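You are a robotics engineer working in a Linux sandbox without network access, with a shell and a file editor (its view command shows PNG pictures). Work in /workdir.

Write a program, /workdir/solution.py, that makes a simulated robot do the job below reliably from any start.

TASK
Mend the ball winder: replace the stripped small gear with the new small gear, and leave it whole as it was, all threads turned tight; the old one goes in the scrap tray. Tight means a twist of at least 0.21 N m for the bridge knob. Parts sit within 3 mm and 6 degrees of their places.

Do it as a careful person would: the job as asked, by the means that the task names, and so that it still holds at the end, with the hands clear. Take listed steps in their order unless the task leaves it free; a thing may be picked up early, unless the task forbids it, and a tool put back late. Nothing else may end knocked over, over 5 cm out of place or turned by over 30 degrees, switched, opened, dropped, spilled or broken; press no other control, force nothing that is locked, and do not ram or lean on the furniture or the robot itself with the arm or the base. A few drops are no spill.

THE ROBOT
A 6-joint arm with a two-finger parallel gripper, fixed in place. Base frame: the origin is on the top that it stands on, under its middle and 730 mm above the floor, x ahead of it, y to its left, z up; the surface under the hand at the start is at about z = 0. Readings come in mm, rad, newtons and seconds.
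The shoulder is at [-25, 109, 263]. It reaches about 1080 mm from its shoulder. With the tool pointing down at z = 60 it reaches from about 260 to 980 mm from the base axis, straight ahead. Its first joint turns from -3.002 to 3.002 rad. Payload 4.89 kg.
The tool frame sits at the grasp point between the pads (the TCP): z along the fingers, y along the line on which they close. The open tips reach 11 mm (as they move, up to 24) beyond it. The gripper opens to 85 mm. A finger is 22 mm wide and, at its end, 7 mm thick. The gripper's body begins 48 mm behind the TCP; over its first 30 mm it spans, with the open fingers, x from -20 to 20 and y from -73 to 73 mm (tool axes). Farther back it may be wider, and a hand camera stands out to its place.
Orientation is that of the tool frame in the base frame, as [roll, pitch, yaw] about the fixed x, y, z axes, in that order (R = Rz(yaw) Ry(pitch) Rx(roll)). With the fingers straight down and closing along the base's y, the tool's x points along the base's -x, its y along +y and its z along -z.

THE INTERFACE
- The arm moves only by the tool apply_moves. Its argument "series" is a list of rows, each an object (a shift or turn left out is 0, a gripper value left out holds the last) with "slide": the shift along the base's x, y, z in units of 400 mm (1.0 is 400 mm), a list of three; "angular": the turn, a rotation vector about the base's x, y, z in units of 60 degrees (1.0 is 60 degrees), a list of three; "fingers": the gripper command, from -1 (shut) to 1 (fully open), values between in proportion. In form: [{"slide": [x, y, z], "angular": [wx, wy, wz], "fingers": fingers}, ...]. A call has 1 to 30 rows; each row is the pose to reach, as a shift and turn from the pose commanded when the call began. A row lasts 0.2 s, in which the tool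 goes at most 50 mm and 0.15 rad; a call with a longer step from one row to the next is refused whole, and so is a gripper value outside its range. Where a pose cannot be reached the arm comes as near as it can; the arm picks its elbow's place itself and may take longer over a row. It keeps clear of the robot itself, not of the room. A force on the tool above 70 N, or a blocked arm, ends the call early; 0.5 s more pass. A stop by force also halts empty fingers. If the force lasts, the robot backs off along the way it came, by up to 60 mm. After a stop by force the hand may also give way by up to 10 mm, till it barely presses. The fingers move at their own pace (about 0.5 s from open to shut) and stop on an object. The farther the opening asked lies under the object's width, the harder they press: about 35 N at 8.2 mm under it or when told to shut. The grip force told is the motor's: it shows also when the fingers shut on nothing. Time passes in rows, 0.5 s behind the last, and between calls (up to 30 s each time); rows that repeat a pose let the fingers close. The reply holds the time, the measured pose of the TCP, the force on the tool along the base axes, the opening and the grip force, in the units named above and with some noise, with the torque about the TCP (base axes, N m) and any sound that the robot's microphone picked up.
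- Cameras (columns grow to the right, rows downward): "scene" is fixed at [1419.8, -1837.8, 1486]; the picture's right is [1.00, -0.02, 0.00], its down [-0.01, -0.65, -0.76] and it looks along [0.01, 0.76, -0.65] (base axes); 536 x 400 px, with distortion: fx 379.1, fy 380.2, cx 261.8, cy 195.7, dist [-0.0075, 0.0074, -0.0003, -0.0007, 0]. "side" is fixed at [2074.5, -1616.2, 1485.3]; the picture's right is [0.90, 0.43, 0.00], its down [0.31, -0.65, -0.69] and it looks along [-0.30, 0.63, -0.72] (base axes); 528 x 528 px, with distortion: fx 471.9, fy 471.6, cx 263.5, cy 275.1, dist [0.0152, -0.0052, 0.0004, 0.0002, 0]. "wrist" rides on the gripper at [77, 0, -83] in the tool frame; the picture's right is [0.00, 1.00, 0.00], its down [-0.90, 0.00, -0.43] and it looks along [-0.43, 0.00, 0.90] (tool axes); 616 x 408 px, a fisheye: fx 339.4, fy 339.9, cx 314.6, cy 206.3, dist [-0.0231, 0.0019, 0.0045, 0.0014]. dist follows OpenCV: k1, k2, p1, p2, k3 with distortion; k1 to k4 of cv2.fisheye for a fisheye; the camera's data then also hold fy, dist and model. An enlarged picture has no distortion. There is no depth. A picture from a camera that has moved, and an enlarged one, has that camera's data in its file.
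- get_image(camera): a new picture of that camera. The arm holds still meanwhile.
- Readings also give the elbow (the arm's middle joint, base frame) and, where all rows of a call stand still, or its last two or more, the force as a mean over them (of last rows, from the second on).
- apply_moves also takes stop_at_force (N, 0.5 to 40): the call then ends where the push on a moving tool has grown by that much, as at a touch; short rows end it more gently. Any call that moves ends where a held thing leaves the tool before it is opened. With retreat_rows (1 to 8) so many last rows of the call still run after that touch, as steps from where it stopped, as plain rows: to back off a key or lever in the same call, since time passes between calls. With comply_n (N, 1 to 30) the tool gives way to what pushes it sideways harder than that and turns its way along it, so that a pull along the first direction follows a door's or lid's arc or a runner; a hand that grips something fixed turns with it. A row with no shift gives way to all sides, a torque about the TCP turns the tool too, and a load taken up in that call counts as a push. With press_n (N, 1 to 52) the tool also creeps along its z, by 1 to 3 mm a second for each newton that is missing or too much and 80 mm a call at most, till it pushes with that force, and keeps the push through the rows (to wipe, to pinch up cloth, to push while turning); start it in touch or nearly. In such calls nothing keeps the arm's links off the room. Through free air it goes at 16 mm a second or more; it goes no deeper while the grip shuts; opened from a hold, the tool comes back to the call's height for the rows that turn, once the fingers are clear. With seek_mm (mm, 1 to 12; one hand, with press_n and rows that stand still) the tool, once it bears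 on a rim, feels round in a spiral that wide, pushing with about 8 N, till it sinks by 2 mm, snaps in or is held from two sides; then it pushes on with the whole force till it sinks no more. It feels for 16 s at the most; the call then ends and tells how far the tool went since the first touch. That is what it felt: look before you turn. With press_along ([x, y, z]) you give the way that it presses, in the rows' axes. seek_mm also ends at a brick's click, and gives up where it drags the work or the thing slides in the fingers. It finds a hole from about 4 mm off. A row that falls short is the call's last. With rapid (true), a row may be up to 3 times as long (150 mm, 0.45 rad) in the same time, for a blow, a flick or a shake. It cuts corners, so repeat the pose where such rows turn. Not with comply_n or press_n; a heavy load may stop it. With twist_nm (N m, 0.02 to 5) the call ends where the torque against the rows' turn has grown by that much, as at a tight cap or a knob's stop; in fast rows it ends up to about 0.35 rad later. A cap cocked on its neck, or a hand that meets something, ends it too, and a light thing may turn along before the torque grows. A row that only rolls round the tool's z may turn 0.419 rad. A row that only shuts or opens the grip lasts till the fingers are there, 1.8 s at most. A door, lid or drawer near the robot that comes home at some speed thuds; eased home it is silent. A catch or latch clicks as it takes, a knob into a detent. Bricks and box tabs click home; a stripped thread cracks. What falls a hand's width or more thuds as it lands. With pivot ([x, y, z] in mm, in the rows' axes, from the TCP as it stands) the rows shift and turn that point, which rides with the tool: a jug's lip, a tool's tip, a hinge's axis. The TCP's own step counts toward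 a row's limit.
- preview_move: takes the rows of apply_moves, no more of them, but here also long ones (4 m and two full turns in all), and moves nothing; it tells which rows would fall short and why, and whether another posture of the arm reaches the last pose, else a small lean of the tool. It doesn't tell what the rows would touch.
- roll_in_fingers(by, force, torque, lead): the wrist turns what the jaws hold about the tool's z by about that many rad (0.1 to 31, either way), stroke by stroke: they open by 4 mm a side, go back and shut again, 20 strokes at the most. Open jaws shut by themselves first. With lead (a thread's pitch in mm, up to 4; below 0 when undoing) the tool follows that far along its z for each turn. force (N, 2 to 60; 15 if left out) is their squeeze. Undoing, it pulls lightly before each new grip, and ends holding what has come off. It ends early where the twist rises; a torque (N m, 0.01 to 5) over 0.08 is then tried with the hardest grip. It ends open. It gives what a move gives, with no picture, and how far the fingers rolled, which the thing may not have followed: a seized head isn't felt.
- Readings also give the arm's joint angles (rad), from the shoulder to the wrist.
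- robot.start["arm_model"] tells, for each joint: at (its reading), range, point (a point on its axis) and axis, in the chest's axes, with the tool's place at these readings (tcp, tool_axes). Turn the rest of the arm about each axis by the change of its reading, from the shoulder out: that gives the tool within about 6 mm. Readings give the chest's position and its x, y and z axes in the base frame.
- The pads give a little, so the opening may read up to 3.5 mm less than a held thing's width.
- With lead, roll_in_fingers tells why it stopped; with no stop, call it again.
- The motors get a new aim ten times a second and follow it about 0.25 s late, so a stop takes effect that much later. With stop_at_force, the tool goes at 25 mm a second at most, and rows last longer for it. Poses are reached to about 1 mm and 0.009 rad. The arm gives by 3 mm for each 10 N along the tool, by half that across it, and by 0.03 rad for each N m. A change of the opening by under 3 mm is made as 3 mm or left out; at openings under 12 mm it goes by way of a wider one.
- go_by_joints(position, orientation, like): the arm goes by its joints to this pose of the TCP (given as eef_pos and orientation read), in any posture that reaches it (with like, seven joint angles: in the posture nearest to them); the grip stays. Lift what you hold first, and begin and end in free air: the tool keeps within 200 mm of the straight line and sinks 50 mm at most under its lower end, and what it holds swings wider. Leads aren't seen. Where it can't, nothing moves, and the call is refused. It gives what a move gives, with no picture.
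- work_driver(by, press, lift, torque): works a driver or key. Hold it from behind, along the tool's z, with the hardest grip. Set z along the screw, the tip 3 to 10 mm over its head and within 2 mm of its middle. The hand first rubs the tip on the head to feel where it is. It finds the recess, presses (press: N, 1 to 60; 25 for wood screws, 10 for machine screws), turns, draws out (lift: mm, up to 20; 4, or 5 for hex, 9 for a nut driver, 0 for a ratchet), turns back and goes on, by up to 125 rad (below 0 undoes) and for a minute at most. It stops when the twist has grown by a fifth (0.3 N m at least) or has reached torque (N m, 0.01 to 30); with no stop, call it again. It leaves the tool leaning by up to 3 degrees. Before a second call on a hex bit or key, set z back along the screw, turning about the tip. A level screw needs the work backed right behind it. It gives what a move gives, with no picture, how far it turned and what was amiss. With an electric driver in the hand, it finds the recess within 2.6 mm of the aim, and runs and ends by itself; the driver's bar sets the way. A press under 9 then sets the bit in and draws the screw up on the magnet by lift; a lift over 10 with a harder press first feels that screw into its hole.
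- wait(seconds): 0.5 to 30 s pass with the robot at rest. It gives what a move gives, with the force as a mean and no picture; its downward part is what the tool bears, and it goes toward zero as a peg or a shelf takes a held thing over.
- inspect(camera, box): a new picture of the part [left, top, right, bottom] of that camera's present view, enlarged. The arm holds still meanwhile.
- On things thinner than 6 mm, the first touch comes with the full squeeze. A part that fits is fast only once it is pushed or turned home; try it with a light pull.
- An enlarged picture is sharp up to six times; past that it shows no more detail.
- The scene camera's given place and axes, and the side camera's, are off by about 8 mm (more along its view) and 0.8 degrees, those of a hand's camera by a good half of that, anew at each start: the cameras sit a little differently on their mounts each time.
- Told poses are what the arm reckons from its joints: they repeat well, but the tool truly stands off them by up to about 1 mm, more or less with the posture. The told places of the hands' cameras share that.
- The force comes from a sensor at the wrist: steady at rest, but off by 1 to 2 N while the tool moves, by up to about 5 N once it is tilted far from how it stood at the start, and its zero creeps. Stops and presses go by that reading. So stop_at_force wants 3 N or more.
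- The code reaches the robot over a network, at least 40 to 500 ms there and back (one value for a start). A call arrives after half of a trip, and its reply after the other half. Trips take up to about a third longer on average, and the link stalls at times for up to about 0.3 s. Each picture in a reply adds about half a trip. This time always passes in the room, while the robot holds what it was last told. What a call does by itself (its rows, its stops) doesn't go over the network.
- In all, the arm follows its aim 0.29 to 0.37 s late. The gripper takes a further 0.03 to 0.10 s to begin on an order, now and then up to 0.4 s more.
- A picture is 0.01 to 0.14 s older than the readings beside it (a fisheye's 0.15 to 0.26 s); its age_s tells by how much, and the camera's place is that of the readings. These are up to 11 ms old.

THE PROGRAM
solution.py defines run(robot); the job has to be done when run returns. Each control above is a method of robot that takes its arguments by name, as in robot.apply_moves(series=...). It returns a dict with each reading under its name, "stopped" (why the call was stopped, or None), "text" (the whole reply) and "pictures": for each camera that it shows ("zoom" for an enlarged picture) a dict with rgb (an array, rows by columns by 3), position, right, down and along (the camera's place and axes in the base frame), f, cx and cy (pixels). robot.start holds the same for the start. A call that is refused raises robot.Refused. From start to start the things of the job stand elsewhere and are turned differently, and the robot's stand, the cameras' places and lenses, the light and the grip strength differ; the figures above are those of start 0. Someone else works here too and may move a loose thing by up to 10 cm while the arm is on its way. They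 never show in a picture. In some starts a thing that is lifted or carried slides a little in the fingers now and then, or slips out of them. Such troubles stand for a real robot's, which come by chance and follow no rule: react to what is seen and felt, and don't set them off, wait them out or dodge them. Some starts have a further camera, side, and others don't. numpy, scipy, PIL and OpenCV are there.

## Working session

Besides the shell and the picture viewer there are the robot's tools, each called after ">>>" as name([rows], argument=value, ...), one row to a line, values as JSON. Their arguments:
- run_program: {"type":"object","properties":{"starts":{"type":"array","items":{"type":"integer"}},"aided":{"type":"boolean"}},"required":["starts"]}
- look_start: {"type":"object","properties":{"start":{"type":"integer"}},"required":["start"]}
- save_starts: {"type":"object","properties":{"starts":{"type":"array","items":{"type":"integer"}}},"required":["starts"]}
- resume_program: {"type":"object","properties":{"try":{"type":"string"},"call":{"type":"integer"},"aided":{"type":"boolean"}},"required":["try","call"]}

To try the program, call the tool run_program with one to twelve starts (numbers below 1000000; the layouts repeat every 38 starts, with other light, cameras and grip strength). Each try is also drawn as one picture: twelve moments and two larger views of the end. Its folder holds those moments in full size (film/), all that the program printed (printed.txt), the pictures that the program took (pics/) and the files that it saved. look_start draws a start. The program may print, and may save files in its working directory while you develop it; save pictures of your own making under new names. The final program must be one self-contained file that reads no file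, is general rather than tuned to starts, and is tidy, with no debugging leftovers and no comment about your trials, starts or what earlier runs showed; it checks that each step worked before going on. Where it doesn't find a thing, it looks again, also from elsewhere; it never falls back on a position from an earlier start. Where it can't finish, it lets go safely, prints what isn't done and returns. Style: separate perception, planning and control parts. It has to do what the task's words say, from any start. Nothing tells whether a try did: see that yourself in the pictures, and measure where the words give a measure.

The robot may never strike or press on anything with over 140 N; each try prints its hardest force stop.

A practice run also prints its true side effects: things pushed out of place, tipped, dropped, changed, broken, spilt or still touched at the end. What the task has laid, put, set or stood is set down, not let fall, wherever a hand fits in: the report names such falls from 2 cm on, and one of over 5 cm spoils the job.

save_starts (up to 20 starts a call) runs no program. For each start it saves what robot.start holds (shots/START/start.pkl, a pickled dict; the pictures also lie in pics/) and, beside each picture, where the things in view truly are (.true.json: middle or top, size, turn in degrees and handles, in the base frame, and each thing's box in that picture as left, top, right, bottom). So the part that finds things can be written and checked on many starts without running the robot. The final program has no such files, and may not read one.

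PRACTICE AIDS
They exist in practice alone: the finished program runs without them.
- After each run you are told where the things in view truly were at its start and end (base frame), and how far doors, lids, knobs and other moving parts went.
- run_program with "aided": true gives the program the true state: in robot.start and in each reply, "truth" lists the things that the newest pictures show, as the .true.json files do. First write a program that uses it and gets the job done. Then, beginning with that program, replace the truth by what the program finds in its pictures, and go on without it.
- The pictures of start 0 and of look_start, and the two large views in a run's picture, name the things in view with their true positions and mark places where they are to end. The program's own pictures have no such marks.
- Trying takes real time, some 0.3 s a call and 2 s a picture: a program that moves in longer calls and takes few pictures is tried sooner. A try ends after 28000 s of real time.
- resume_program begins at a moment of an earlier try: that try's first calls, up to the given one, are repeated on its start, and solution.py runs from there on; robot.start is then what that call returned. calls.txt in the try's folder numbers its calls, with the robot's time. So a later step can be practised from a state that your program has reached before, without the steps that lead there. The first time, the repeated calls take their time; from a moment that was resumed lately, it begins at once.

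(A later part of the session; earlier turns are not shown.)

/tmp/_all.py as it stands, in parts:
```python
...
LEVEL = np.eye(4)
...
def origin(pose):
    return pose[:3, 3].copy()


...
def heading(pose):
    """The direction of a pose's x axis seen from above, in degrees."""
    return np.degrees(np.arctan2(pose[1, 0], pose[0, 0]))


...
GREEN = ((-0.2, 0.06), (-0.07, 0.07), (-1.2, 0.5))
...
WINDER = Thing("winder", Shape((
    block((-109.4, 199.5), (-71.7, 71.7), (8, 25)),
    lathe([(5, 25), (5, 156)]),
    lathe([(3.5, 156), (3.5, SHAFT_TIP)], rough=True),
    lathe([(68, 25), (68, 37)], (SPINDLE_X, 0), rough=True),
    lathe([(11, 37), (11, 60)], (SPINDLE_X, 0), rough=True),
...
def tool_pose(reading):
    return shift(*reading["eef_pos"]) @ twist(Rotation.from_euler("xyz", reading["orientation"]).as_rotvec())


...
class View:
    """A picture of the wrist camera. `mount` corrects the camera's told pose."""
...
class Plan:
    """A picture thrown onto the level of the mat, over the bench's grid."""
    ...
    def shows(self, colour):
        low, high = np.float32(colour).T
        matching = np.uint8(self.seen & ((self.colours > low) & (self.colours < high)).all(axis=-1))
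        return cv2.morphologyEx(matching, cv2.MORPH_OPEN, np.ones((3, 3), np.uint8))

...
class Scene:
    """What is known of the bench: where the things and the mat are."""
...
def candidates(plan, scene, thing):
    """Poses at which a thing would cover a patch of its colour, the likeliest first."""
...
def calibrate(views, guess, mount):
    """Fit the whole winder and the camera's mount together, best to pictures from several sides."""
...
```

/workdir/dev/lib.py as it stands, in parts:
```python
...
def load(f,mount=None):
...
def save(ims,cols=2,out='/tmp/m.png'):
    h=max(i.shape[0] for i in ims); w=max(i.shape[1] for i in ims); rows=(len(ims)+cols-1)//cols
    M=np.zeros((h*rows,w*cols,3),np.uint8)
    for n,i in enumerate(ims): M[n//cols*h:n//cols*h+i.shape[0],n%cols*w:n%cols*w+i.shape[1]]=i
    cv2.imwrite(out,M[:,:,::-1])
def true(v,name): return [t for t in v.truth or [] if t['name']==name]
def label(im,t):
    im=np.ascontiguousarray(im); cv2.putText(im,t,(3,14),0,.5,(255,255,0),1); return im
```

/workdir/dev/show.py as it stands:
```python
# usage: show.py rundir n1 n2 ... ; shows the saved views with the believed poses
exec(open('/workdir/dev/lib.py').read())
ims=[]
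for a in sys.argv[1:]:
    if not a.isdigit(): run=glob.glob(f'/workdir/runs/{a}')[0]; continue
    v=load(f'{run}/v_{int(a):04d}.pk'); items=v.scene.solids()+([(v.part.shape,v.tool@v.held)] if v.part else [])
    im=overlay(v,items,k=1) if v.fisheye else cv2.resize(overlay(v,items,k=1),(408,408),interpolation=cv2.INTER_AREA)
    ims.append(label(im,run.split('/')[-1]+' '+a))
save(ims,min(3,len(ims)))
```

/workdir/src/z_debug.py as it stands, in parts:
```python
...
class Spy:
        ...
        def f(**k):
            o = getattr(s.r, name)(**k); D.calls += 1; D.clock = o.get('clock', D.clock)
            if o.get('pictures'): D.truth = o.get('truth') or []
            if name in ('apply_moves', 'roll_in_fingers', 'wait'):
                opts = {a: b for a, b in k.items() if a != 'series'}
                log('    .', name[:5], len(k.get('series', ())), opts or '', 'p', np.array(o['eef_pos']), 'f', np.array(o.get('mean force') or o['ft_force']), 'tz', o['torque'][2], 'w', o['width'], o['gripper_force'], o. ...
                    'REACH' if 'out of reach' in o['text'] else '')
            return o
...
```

```bash
cd /workdir && grep -n -A26 "TAKE crank" runs/022_start2/log.txt | cut -c1-220 | head -50; echo;  grep -n -A26 "TAKE crank" runs/022_start21/log.txt | cut -c1-220 | head -50
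```

```text
95:[71 138s] TAKE crank 
96-[72 142s]     . apply 11  p [215.2 575.1 156.2] f [-0.1  1.4 -0. ] tz 0.01 w 35.7 0.0   
97-[73 142s]   sight v_0073 winder 0.83 moved [-0.3  0.2 -0.1] at [214.8 525.   92.5] err [-0.2  0.  -0.5] yaw 89.9/90.0 lean 0.0/0
98-[73 142s]   onpost v_0073 crank 0.59 [-0.  -0.1  0.3  0.   0.  -0.2] at [237.5 574.9  94.8] err [-0.5 -0.1 -0.2] yaw 89.7/90.0 lean 0.0/0
99-[74 144s]     . apply 3  p [215.2 575.1 156.1] f [-0.1  0.7  0.3] tz 0.0 w 35.7 0.1   
100-[75 148s]     . apply 14 {'stop_at_force': 6.0} p [215.  575.2  96.2] f [-0.1  0.4  0.2] tz 0.02 w 35.7 0.1   
101-[77 148s]   sight v_0077 crank 0.68 moved [-0.2  0.1 -0.3] at [237.4 575.   94.4] err [-0.6 -0.  -0.6] yaw 89.8/90.0 lean 0.2/0
102-[78 150s]     . apply 3 {'stop_at_force': 6.0} p [215.  575.2  96.3] f [-0.2  0.4  0.2] tz 0.01 w 35.7 0.0   
103-[79 152s]     . apply 3  p [215.1 575.1  96.4] f [-0.6 -0.6  0.5] tz 0.0 w 22.1 46.0   
104-[80 154s]     . apply 7 {'stop_at_force': 16} p [215.2 575.1 101.4] f [-0.4  1.1 -2.1] tz -0.01 w 22.1 46.1   
105-[81 155s]     . apply 6 {'stop_at_force': 12} p [215.2 575.2 106.8] f [-0.6 -0.1 -0.2] tz 0.02 w 22.1 45.7 pop stopped in row 3: the force on the tool changed by as much as was asked; the commanded pos 
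106-[81 155s] TROUBLE it does not come off <- run/run/mend/move/take
107-[81 155s] RECOVER crank crank
108-[82 157s]     . apply 5 {'stop_at_force': 12} p [214.9 575.  118.8] f [-0.5  0.6 -0.5] tz -0.02 w 0.0 37.4  stopped in row 5: the held thing left the tool; the commanded pose is now the measured one 
109-[82 157s] TROUBLE it slipped from the fingers <- move/recover/creep/run/call
110-[82 157s] RECOVER crank crank
111-[83 159s]     . apply 3  p [215.  575.  118.8] f [-0.3  0.6 -0.6] tz -0.02 w 36.0 0.0   
112-[84 161s]     . apply 8  p [214.8 574.9 178.5] f [-0.3  0.6 -0.3] tz -0.01 w 36.0 0.0   
113-[84 161s] FIND crank [214.8 575.    0. ] 
114-[85 164s]     . apply 7  p [309.3 574.2 187.3] f [0.1 0.1 0.2] tz 0.02 w 84.7 0.2   
115-[86 164s]   onpost v_0086 crank 0.25 [-0.   0.2  0.1  0.   0.   0. ] at [237.2 575.   94.6] err [-124.8  -22.    75.6] yaw 89.9/-50.0 lean 0.0/88
116-[86 164s]   sight v_0086 crank 0.18 moved [-0.1 -0.1 -0. ] at [363.1 798.9  61.5] err [  1.1 201.9  42.5] yaw -4.5/-50.0 lean 0.4/88
117-[86 164s]   sight v_0086 crank 0.35 moved [-1.9 -1.9  0. ] at [371.5 615.2  33.5] err [ 9.5 18.2 14.5] yaw -114.4/-50.0 lean 0.1/88
118-[86 164s]   sight v_0086 crank 0.32 moved [-2.4 -1.  -0. ] at [361.1 799.9  61.3] err [ -0.9 202.9  42.3] yaw 179.9/-50.0 lean 0.2/88
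119-[86 164s]   sight v_0086 crank 0.30 moved [-0.1  0.1  0. ] at [370.6 611.8  33.5] err [ 8.6 14.8 14.5] yaw 67.4/-50.0 lean 0.0/88
120-[86 164s]   sight v_0086 crank 0.23 moved [ 1.2 -0.5 -0. ] at [362.3 618.   33.4] err [ 0.3 21.  14.4] yaw 43.0/-50.0 lean 0.3/88
121-[86 164s]   sight v_0086 crank 0.28 moved [-0.9  1.2  0. ] at [370.8 614.5  33.4] err [ 8.8 17.5 14.4] yaw -125.8/-50.0 lean 0.3/88
--
159:[94 181s] TAKE crank 
160-[94 181s] TROUBLE the hand has no room to take it <- mend/move/take/reach_for/grasp
161-[94 181s] RECOVER crank 
162-[95 184s]     . apply 3  p [373.4 149.5 293.9] f [1.1 0.9 0.1] tz 0.07 w 36.0 0.0   
163-[96 186s]     . apply 8  p [399.5 149.1 348.1] f [-0.1  0.6 -0.1] tz 0.04 w 36.0 0.1   
164-[96 186s] FIND crank [206.2 462.    0. ] 
165-[97 190s]     . apply 12  p [300.6 461.  186. ] f [ 0.5  1.4 -0.2] tz 0.04 w 84.7 0.1   
166-[98 190s]   sight v_0098 crank 0.70 moved [-0.8 -3.1 -0. ] at [205.2 436.   58.2] err [-156.8 -161.    39.2] yaw -0.6/-50.0 lean 0.7/88
167:[98 190s] TAKE crank 
168-[98 190s] TROUBLE the hand has no room to take it <- mend/move/take/reach_for/grasp
169-[98 190s] RECOVER crank 
170-[99 192s]     . apply 3  p [300.7 461.  186.1] f [0.7 0.6 0.1] tz 0.03 w 36.4 0.1   
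171-[100 195s]     . apply 8  p [326.1 459.8 240.9] f [ 0.6  0.6 -0.2] tz 0.04 w 36.4 0.0   
172-[100 195s] FIND crank [205.4 458.9   0. ] 
173-[101 197s]     . apply 5  p [299.5 458.3 186.6] f [ 0.8  0.7 -0.2] tz 0.04 w 85.3 0.1   
174-[102 197s]   sight v_0102 crank 0.82 moved [-0.5  0.   0. ] at [204.6 436.1  58.2] err [-157.4 -160.9   39.2] yaw -0.8/-50.0 lean 0.7/88
175:[102 197s] TAKE crank 
176-[102 197s] TROUBLE the hand has no room to take it <- mend/move/take/reach_for/grasp
177-[102 197s] RECOVER crank 
178-[103 199s]     . apply 3  p [299.6 458.3 186.7] f [0.8 0.6 0.3] tz 0.05 w 36.0 0.1   
179-[104 202s]     . apply 8  p [324.7 458.1 241.2] f [-0.2  0.4  0.1] tz 0.02 w 36.0 0.0   
180-[104 202s] FIND crank [204.9 458.9   0. ] 

94:[77 147s] TAKE crank 
95-[78 151s]     . apply 11  p [265.5 525.8 155.8] f [-0.   0.8  0.5] tz 0.0 w 36.1 0.0   
96-[79 151s]   sight v_0079 winder 0.85 moved [-0.1 -0.4  0.1] at [265.1 475.   92.5] err [ 0.1 -0.  -0.5] yaw 89.9/90.0 lean 0.0/0
97-[79 151s]   onpost v_0079 crank 0.66 [ 0.1 -0.3  0.3  0.   0.  -0.4] at [288.  524.9  94.8] err [-0.  -0.1 -0.2] yaw 89.6/90.0 lean 0.0/0
98-[80 153s]     . apply 3  p [265.1 525.4 156.7] f [-0.1  0.2  0.3] tz 0.0 w 36.1 0.0   
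99-[81 157s]     . apply 15 {'stop_at_force': 6.0} p [265.8 524.9  96.1] f [-0.   0.2  0.6] tz 0.01 w 36.1 0.1   
100-[83 157s]   sight v_0083 crank 0.70 moved [-0.   0.4 -0.1] at [288.  525.3  94.6] err [ 0.   0.3 -0.4] yaw 89.6/90.0 lean 0.1/0
101-[84 159s]     . apply 3 {'stop_at_force': 6.0} p [265.7 524.8  96.1] f [-0.2  0.4  0.8] tz 0.01 w 36.1 0.2   
102-[85 161s]     . apply 3  p [265.7 524.9  96.2] f [-0.4  0.8  0.8] tz 0.01 w 22.0 37.6   
103-[86 163s]     . apply 7 {'stop_at_force': 16} p [265.5 524.7 101.3] f [-0.   0.3 -1.6] tz 0.0 w 22.0 38.2   
104-[87 164s]     . apply 6 {'stop_at_force': 12} p [265.9 525.2 106.2] f [-0.5  0.2  0.4] tz 0.01 w 22.0 38.1 pop stopped in row 3: the force on the tool changed by as much as was asked; the commanded pos 
105-[87 164s] TROUBLE it does not come off <- run/run/mend/move/take
106-[87 164s] RECOVER crank crank
107-[88 166s]     . apply 5 {'stop_at_force': 12} p [265.6 524.9 118.8] f [-0.4  0.3 -0.2] tz 0.01 w 22.0 37.7   
108-[88 166s] PARK crank
109-[88 166s]   spot crank [213.7 800.    9.    0.    0.   89.9]
110-[89 171s]     . apply 14  p [214.  800.   49.8] f [-0.2  0.6 -0.1] tz 0.01 w 22.0 37.3   
111-[91 171s]   inhand v_0091 crank 0.65 slid [-0.   0.3  0.  -0.1  0.   0.1] at [236.3 800.2  48.3] err [0.3 0.2 0.3] yaw 89.5/90.0 lean 0.1/0
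112-[92 173s]     . apply 3  p [214.1 799.9  49.7] f [-0.3 -0.   0. ] tz 0.0 w 22.0 37.9   
113-[93 175s]     . apply 4 {'stop_at_force': 6.0} p [213.3 799.3  40.3] f [-0.1  0.2 -0. ] tz 0.01 w 22.0 38.3   
114-[94 177s]     . apply 15 {'stop_at_force': 4} p [213.8 799.7  35.2] f [-0.4  0.6  0.7] tz 0.0 w 22.0 37.7  stopped in row 7: the force on the tool changed by as much as was asked; the commanded pos 
115-[95 178s]     . apply 3  p [213.8 799.6  35.2] f [-0.3  0.3  0.3] tz 0.0 w 36.1 0.1   
116-[96 181s]     . apply 8  p [212.7 799.3  95. ] f [-0.1  0.1  0.1] tz -0.01 w 36.1 0.2   
117-[97 181s]   sight v_0097 crank 0.71 moved [-0.4 -0.  -0.1] at [235.7 800.1  33.5] err [-0.3  0.1  0.5] yaw 90.2/90.0 lean 0.1/3
118:[97 181s] TAKE crank 
119-[98 183s]     . apply 4  p [213.4 800.   94.9] f [-0.2  0.2  0. ] tz 0.0 w 35.7 0.1   
120-[99 183s]   sight v_0099 crank 0.75 moved [ 0.1  0.  -0. ] at [235.9 800.6  33.4] err [-0.1  0.6  0.4] yaw 91.3/90.0 lean 0.1/3
121-[100 185s]     . apply 3  p [213.4 800.   94.8] f [-0.1  0.3  0.1] tz 0.0 w 35.7 0.0   
122-[101 188s]     . apply 14 {'stop_at_force': 6.0} p [213.  800.4  34.7] f [-0.3  0.3  0.2] tz 0.01 w 35.7 0.1   
123-[103 188s]   sight v_0103 crank 0.64 moved [-0.   0.1  0. ] at [235.9 800.6  33.4] err [-0.1  0.6  0.4] yaw 91.1/90.0 lean 0.2/3
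124-[104 191s]     . apply 3 {'stop_at_force': 6.0} p [213.2 800.4  34.7] f [-0.3  0.2  0.1] tz 0.0 w 35.7 0.1   
125-[105 192s]     . apply 3  p [213.4 800.4  35.7] f [-0.2  0.2  0.1] tz 0.0 w 22.0 37.3   
126-[106 195s]     . apply 7  p [213.2 800.5  50.3] f [-0.1  0.3 -0.4] tz -0.01 w 22.0 38.1   
127-[106 195s] PARK crank
128-[106 195s]   spot crank [213.7 800.    9.    0.    0.   89.9]
129-[107 197s]     . apply 4  p [213.8 799.3  49.9] f [-0.1  0.1 -0.2] tz 0.0 w 22.0 37.9   
130-[109 197s]   inhand v_0109 crank 0.63 slid [-0.   0.5  0.1 -0.1  0.3  0.6] at [236.6 799.5  48.5] err [-0.4  0.5  0.5] yaw 89.3/88.0 lean 0.4/2
131-[110 199s]     . apply 3  p [213.1 799.8  49.3] f [-0.1  0.1 -0.4] tz 0.01 w 22.0 37.7   
132-[111 201s]     . apply 4 {'stop_at_force': 6.0} p [213.  799.9  40.2] f [-0.2  0.2  0.1] tz 0.01 w 22.0 37.9   
133-[112 203s]     . apply 15 {'stop_at_force': 4} p [213.9 799.5  35. ] f [-0.3  0.4  0.8] tz 0.01 w 22.0 37.8  stopped in row 7: the force on the tool changed by as much as was asked; the commanded pos 
134-[113 205s]     . apply 3  p [213.9 799.5  35. ] f [-0.4  0.1  0.3] tz 0.0 w 36.1 0.1   
135-[114 207s]     . apply 8  p [213.4 799.1  94.8] f [-0.2  0.1 -0.1] tz -0.02 w 36.1 0.0   
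136-[115 207s]   sight v_0115 crank 0.74 moved [ 0.2 -0.3 -0. ] at [236.4 799.7  33.4] err [-0.6  0.7  0.4] yaw 89.9/89.0 lean 0.1/3
137-[115 207s] TAKE right bridge knob 
138-[116 210s]     . apply 8  p [264.7 610.3 155.8] f [-0.2 -0.5  0.2] tz -0.01 w 39.9 0.0   
139-[117 210s]   sight v_0117 winder 0.90 moved [-0.   0.2  0. ] at [265.1 475.2  92.5] err [ 0.1  0.2 -0.5] yaw 89.9/90.0 lean 0.0/0
140-[117 210s]   onpost v_0117 right bridge knob 0.83 [-0.1  0.   0.1  0.   0.  -0. ] at [265.2 610.1  75.1] err [0.2 0.1 0.1] yaw 89.9/90.0 lean 0.0/0
141-[118 212s]     . apply 3  p [266.  610.4 156.5] f [-0.3  0.1  0.1] tz 0.01 w 39.9 0.1   
142-[119 216s]     . apply 15 {'stop_at_force': 6.0} p [265.3 610.2  95.8] f [-0.2  0.2  0.5] tz 0.01 w 39.5 0.1   
143-[121 216s]   sight v_0121 right bridge knob 0.80 moved [-0.1  0.3  0.3] at [265.1 610.4  75.4] err [0.1 0.4 0.4] yaw 89.9/90.0 lean 0.0/0
```

```bash
cd /workdir && python3 dev/show.py 022_start0 2 4 8 54 022_start2 86 102 && grep -n "calibrate" runs/022_start0/log.txt | cut -c1-200; ls runs/022_start21/ | grep v_ | tr '\n' ' '
```

```text
5:[8 13s]   calibrate 1 0.53 [-0.   0.8  1.2 -0.   0.5 -0. ] at [264.3 474.4  92.5] err [-0.7 -0.6 -0.5] yaw -90.3/90.0 lean 0.0/0
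6:[8 13s]   calibrate 1 0.89 [-0.   1.1  1.5  0.1  0.3 -0. ] at [263.6 472.7  92.5] err [-1.4 -2.3 -0.5] yaw 89.7/90.0 lean 0.0/0
7:[8 13s]   calibrate 1 0.16 [-0.  -0.7  0.3  0.1 -0.  -0. ] at [540.5 513.7  92.5] err [275.5  38.7  -0.5] yaw 89.6/90.0 lean 0.0/0
8:[8 13s]   calibrate 1 0.16 [ 0.3 -0.7  1.2  0.2  0.  -0. ] at [539.8 499.3  92.5] err [274.8  24.3  -0.5] yaw -90.3/90.0 lean 0.0/0
9:[8 13s]   calibrate 1 0.08 [-0.3  0.   1.5  0.2 -0.1  0.1] at [549.3 499.8  92.5] err [284.3  24.8  -0.5] yaw -96.7/90.0 lean 0.0/0
10:[8 13s]   calibrate 1 0.05 [ 0.5  0.4  0.1 -0.   0.  -0.2] at [544.4 487.2  92.5] err [279.4  12.2  -0.5] yaw 95.0/90.0 lean 0.0/0
17:[20 36s]   calibrate 6 0.81 [ 0.9  1.6  0.3 -0.1  0.4 -0.3] at [265.4 474.5  92.8] err [ 0.4 -0.5 -0.2] yaw 89.9/90.0 lean 0.0/0
v_0002.pk v_0004.pk v_0006.pk v_0008.pk v_0010.pk v_0012.pk v_0014.pk v_0016.pk v_0018.pk v_0020.pk v_0022.pk v_0025.pk v_0026.pk v_0032.pk v_0033.pk v_0039.pk v_0041.pk v_0044.pk v_0045.pk v_0051.pk v_0052.pk v_0058.pk v_0060.pk v_0063.pk v_0064.pk v_0070.pk v_0071.pk v_0077.pk v_0079.pk v_0082.pk v_0083.pk v_0090.pk v_0091.pk v_0097.pk v_0099.pk v_0102.pk v_0103.pk v_0108.pk v_0109.pk v_0115.pk v_0117.pk v_0120.pk v_0121.pk v_0177.pk v_0178.pk v_0184.pk v_0186.pk v_0189.pk v_0190.pk v_0246.pk v_0247.pk v_0253.pk v_0255.pk v_0258.pk v_0259.pk v_0265.pk v_0266.pk v_0272.pk v_0273.pk v_0279.pk v_0280.pk v_0286.pk v_0288.pk v_0291.pk v_0292.pk v_0297.pk v_0298.pk v_0304.pk v_0305.pk v_0311.pk v_0312.pk v_0318.pk v_0319.pk 
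```

View /tmp/m.png

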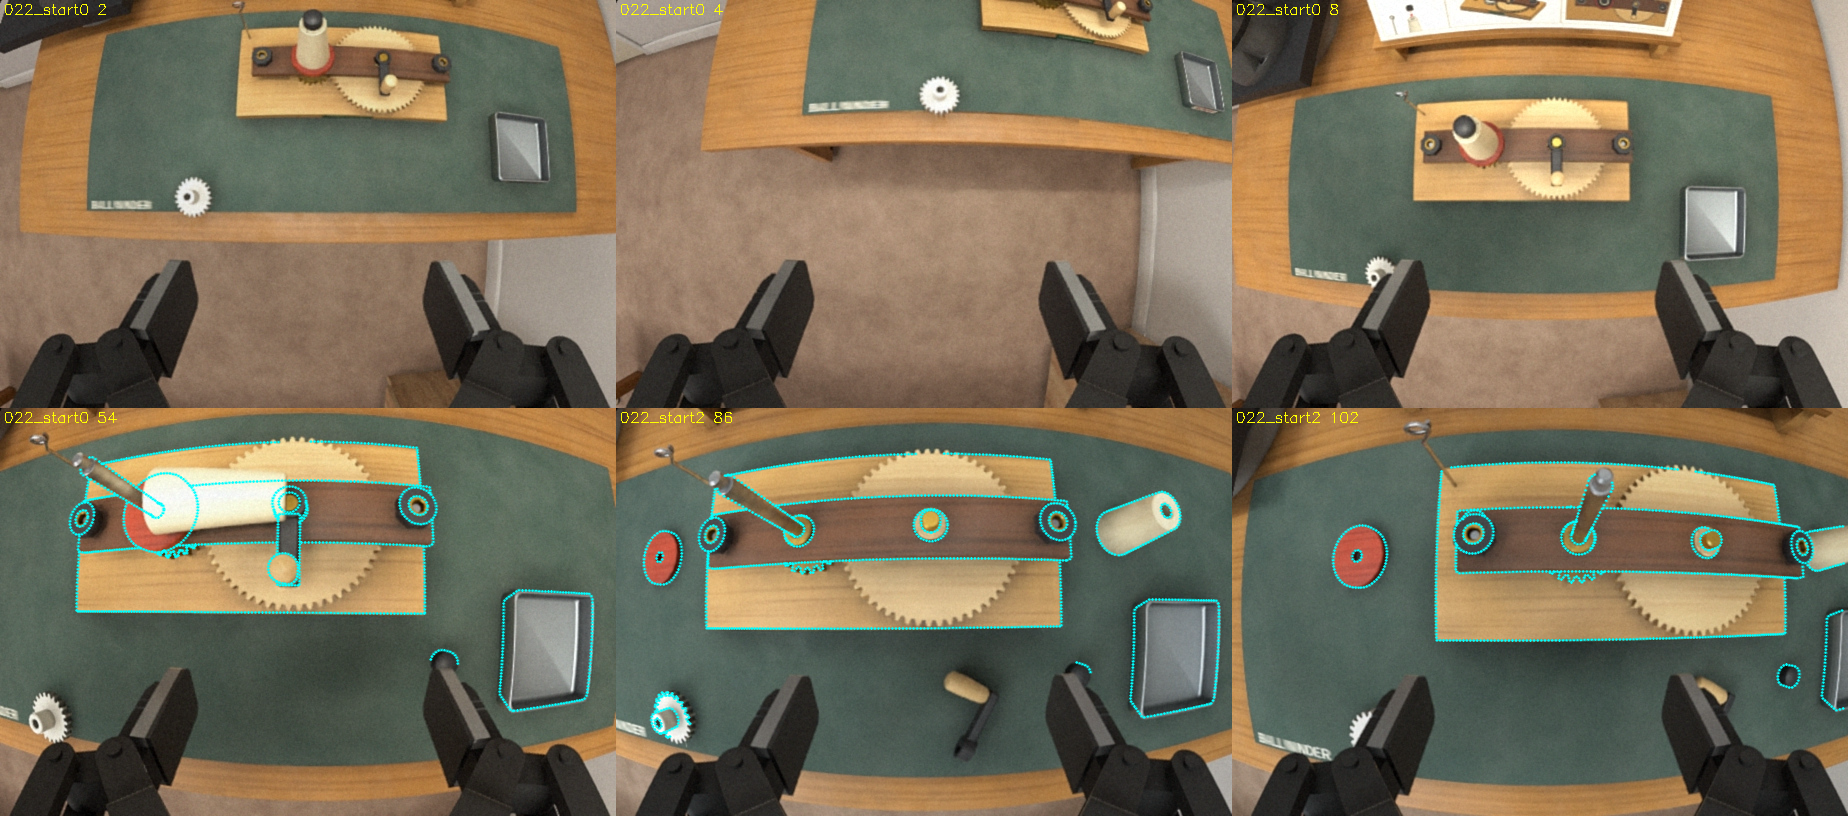

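```bash
cd /workdir && cat > dev/startfind.py <<'E'
exec(open('/workdir/dev/lib.py').read())
import json
ims=[]
for n in range(38):
    st=pickle.load(open(f'shots/{n}/start.pkl','rb')); sc=Scene()
    v=View(st['pictures']['wrist'],tool_pose(st),st['width'],LEVEL)
    t0=time.time()
    fits=[calibrate([v],g,LEVEL) for g in candidates(Plan(v),sc,WINDER)]
    fits.sort(key=lambda f:-f.support)
    print(n,origin(tool_pose(st)),[(round(float(f.support),2),origin(f.pose).round(0).tolist()[:2],round(heading(f.pose))) for f in fits[:2]],'%.1f'%(time.time()-t0))
    ims.append(label(cv2.resize(v.rgb,None,fx=.5,fy=.5),str(n)))
save(ims[:24],6)
E
python3 dev/startfind.py
```

```text
0 [400.5 434.4 351.2] [(0.89, [266.0, 428.0], 90), (0.45, [267.0, 522.0], -91)] 1.5
1 [-11.2 519.3 344. ] [(0.12, [15.0, 400.0], -90), (0.06, [49.0, 397.0], -103)] 1.9
2 [-144.2  359.8  368.9] [] 0.2
3 [ 25.5 559.7 444.5] [(0.4, [245.0, 429.0], 90), (0.37, [245.0, 518.0], -90)] 1.3
4 [-87.1 378.  396.9] [] 0.2
5 [-66.7 556.5 412. ] [(0.3, [318.0, 519.0], 0), (0.26, [400.0, 509.0], 164)] 1.2
6 [-86.8 466.3 405.9] [] 0.2
7 [403.7 494.8 387.1] [(0.9, [269.0, 382.0], 90), (0.51, [272.0, 473.0], -90)] 1.4
8 [298.7 363.4 397.5] [(0.87, [262.0, 429.0], 90), (0.51, [261.0, 516.0], -90)] 1.6
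9 [274.4 411.9 415.5] [(0.84, [268.0, 434.0], 89), (0.48, [267.0, 520.0], -91)] 1.8
10 [385.4 274.4 390.9] [(0.85, [224.0, 482.0], 90), (0.59, [224.0, 574.0], -90)] 1.3
11 [310.5 389.3 375.1] [(0.83, [269.0, 378.0], 90), (0.5, [269.0, 467.0], -90)] 1.8
12 [148.1 494.8 340.7] [(0.32, [82.0, 303.0], 91), (0.32, [249.0, 543.0], -90)] 1.7
13 [366.3 359.  341.8] [(0.92, [268.0, 380.0], 90), (0.5, [271.0, 475.0], -90)] 1.7
14 [223.8 449.9 414.3] [(0.81, [214.0, 482.0], 90), (0.48, [211.0, 570.0], -90)] 1.5
15 [156.7 578.9 401.1] [(0.71, [266.0, 430.0], 90), (0.31, [254.0, 521.0], -89)] 1.7
16 [394.2 241.5 415. ] [(0.88, [268.0, 432.0], 90), (0.51, [269.0, 526.0], -90)] 1.4
17 [ 89.4 474.9 418.3] [(0.18, [373.0, 511.0], 0), (0.15, [464.0, 457.0], 179)] 1.5
18 [ -0.9 468.7 444.4] [(0.4, [199.0, 474.0], 91), (0.32, [205.0, 564.0], -89)] 1.4
19 [370.1 489.2 353.7] [(0.9, [258.0, 426.0], 90), (0.5, [256.0, 513.0], -90)] 1.6
20 [391.4 383.8 342.5] [(0.86, [267.0, 433.0], 91), (0.49, [268.0, 527.0], -89)] 1.4
21 [382.9 486.  360. ] [(0.89, [266.0, 433.0], 89), (0.49, [266.0, 522.0], -91)] 1.5
22 [239.4 560.6 415.2] [(0.82, [262.0, 433.0], 90), (0.46, [261.0, 528.0], -90)] 1.8
23 [113.8 628.4 364.6] [(0.47, [261.0, 435.0], 90), (0.33, [75.0, 483.0], -89)] 1.8
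24 [-26.8 559.3 390.3] [(0.23, [299.0, 544.0], -61), (0.22, [349.0, 466.0], 127)] 1.5
25 [400.2 456.1 391.2] [(0.91, [266.0, 379.0], 90), (0.44, [266.0, 475.0], -90)] 1.5
26 [-41.2 612.7 375.8] [(0.19, [305.0, 570.0], 8)] 0.7
27 [333.4 451.4 378.4] [(0.92, [265.0, 428.0], 90), (0.54, [263.0, 520.0], -90)] 1.6
28 [-86.2 554.  399.5] [] 0.2
29 [397.3 395.6 430.8] [(0.87, [263.0, 428.0], 91), (0.48, [261.0, 512.0], -89)] 1.3
30 [ 65.3 481.5 412.8] [(0.87, [217.0, 483.0], 90), (0.41, [195.0, 572.0], -90)] 1.6
31 [134.9 575.1 361.2] [(0.49, [267.0, 421.0], 89), (0.42, [270.0, 517.0], -90)] 1.9
32 [  5.  560.7 420.7] [(0.18, [419.0, 537.0], -172), (0.17, [321.0, 534.0], 0)] 1.5
33 [355.2 445.9 409.1] [(0.91, [269.0, 431.0], 90), (0.55, [269.0, 527.0], -90)] 1.5
34 [619.9 182.7 371.4] [] 0.2
35 [426.8 434.7 382.9] [(0.19, [280.0, 522.0], -80), (0.18, [273.0, 432.0], 73)] 0.9
36 [-22.2 643.4 351. ] [(0.17, [-30.0, 416.0], 90), (0.1, [18.0, 468.0], -180)] 1.5
37 [161.4 534.  409.5] [(0.78, [255.0, 434.0], 90), (0.33, [246.0, 525.0], -90)] 1.5
```

View /tmp/m.png

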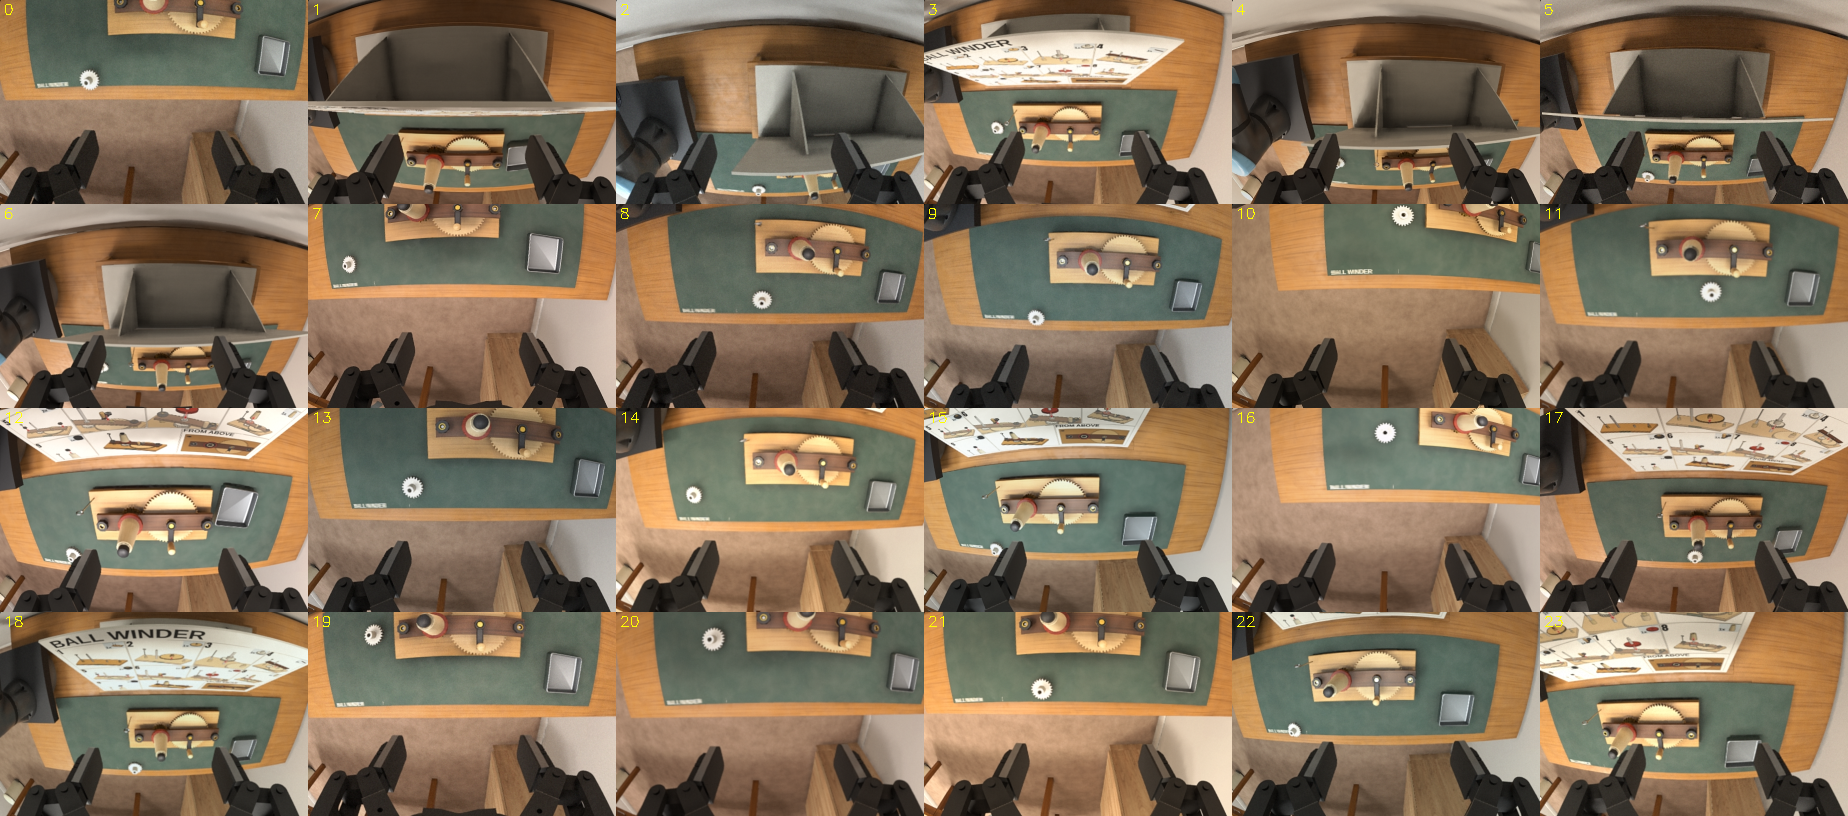

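```bash
cd /workdir && cat > /tmp/t.py <<'E'
exec(open('/workdir/dev/lib.py').read())
import json
ims=[]
for f in ('runs/022_start0/v_0002.pk','runs/022_start2/v_0002.pk','runs/022_start21/v_0002.pk'):
    v=load(f); p=Plan(v); m=p.shows(WINDER.colour)
    ims.append(np.dstack([m*255,p.seen*80,p.shows(GREEN)*255]).astype(np.uint8)[450:1000,450:850])
    ims.append(v.rgb)
save(ims,6)
for f in glob.glob('shots/2/pics/*.true.json'):
    d=json.load(open(f))
    for t in (d if isinstance(d,list) else d.get('things',d)): print(f[-20:],{k:v for k,v in t.items() if k!='box'})
    break
E
python3 /tmp/t.py | cut -c1-200; head -12 runs/022_start2/log.txt | cut -c1-150
```

```text
/000_wrist.true.json {'name': 'wooden gear', 'centre': [215.0, 575.0, 58.0], 'size': [135.0, 135.0, 47.0], 'yaw': 90.0, 'tilt': 0, 'foot_top_z': [34.0, 81.0]}
/000_wrist.true.json {'name': 'new small gear', 'centre': [384.0, 296.0, 27.0], 'size': [53.0, 53.0, 36.0], 'yaw': -14.0, 'tilt': 0, 'foot_top_z': [9.0, 45.0]}
/000_wrist.true.json {'name': 'gear bridge', 'centre': [215.0, 536.0, 61.0], 'size': [280.0, 44.0, 10.0], 'yaw': 90.0, 'tilt': 0, 'foot_top_z': [56.0, 66.0]}
/000_wrist.true.json {'name': 'platter', 'centre': [215.0, 480.0, 75.0], 'size': [58.0, 58.0, 10.0], 'yaw': 90.0, 'tilt': 0, 'foot_top_z': [70.0, 80.0]}
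/000_wrist.true.json {'name': 'winding cone', 'centre': [215.0, 480.0, 122.0], 'size': [44.0, 42.0, 84.0], 'yaw': 90.0, 'tilt': 0, 'foot_top_z': [80.0, 164.0]}
/000_wrist.true.json {'name': 'bridge knob', 'centre': [215.0, 412.0, 75.0], 'size': [28.0, 28.0, 18.0], 'yaw': 90.0, 'tilt': 0, 'foot_top_z': [66.0, 84.0]}
/000_wrist.true.json {'name': 'winder crank', 'centre': [238.0, 575.0, 95.0], 'size': [22.0, 67.0, 49.0], 'yaw': 90.0, 'tilt': 0, 'foot_top_z': [70.0, 119.0]}
/000_wrist.true.json {'name': 'end cap', 'centre': [215.0, 480.0, 174.0], 'size': [22.0, 22.0, 16.0], 'yaw': 90.0, 'tilt': 0, 'foot_top_z': [166.0, 182.0]}
/000_wrist.true.json {'name': 'stripped small gear', 'centre': [215.0, 480.0, 52.0], 'size': [53.0, 53.0, 36.0], 'yaw': 90.0, 'tilt': 0, 'foot_top_z': [34.0, 70.0]}
/000_wrist.true.json {'name': 'ball winder leaflet', 'centre': [-43.0, 530.0, 213.0], 'size': [420.0, 193.0, 265.0], 'yaw': 90.0, 'tilt': 0, 'foot_top_z': [80.0, 345.0]}
[1 5s]     . apply 19  p [496.3 428.3 391.4] f [ 1.1 -0.5  0.3] tz 0.02 w 85.3 0.2   
[2 5s]   calibrate 1 0.79 [-1.1  2.1  1.6 -0.1  0.2 -0. ] at [218.6 523.5  92.5] lean 0.0 (no truth)
[2 5s]   calibrate 1 0.47 [-0.8  2.   0.2 -0.2 -0.1  0. ] at [219.4 522.   92.5] lean 0.0 (no truth)
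[2 5s]   calibrate 1 0.29 [ 0.8 -0.1  0.1 -0.1  0.   0.2] at [226.2 524.4  92.5] lean 0.0 (no truth)
[2 5s]   calibrate 1 0.19 [ 0.1 -0.3  2.  -0.2  0.1  0.1] at [227.4 528.1  92.5] lean 0.0 (no truth)
[2 5s]   calibrate 1 0.21 [-0.4  1.  -4.5  0.2  0.3 -0. ] at [222.9 520.2  92.5] lean 0.0 (no truth)
[2 5s]   calibrate 1 0.16 [ 0.  -0.  -0.2  0.1  0.1  0. ] at [227.3 525.4  92.5] lean 0.0 (no truth)
[3 10s]     . apply 8  p [379.8 308.6 294.3] f [ 0.9 -0.3 -0. ] tz 0.02 w 85.3 0.1   
[5 14s]     . apply 13  p [376.4 728.5 293.1] f [0.5 0.1 1.1] tz -0.01 w 85.3 0.1   
[7 17s]     . apply 13  p [219.3 523.2 277.6] f [ 0.2 -0.  -0.2] tz 0.0 w 85.3 0.0   
[9 23s]     . apply 21  p [218.6 523.2 277.6] f [ 0.1 -0.1 -0.2] tz 0.01 w 85.3 0.1   
[11 27s]     . apply 12  p [217.6 523.  277.1] f [ 0.2  0.1 -0.2] tz -0.01 w 85.3 0.1   
```

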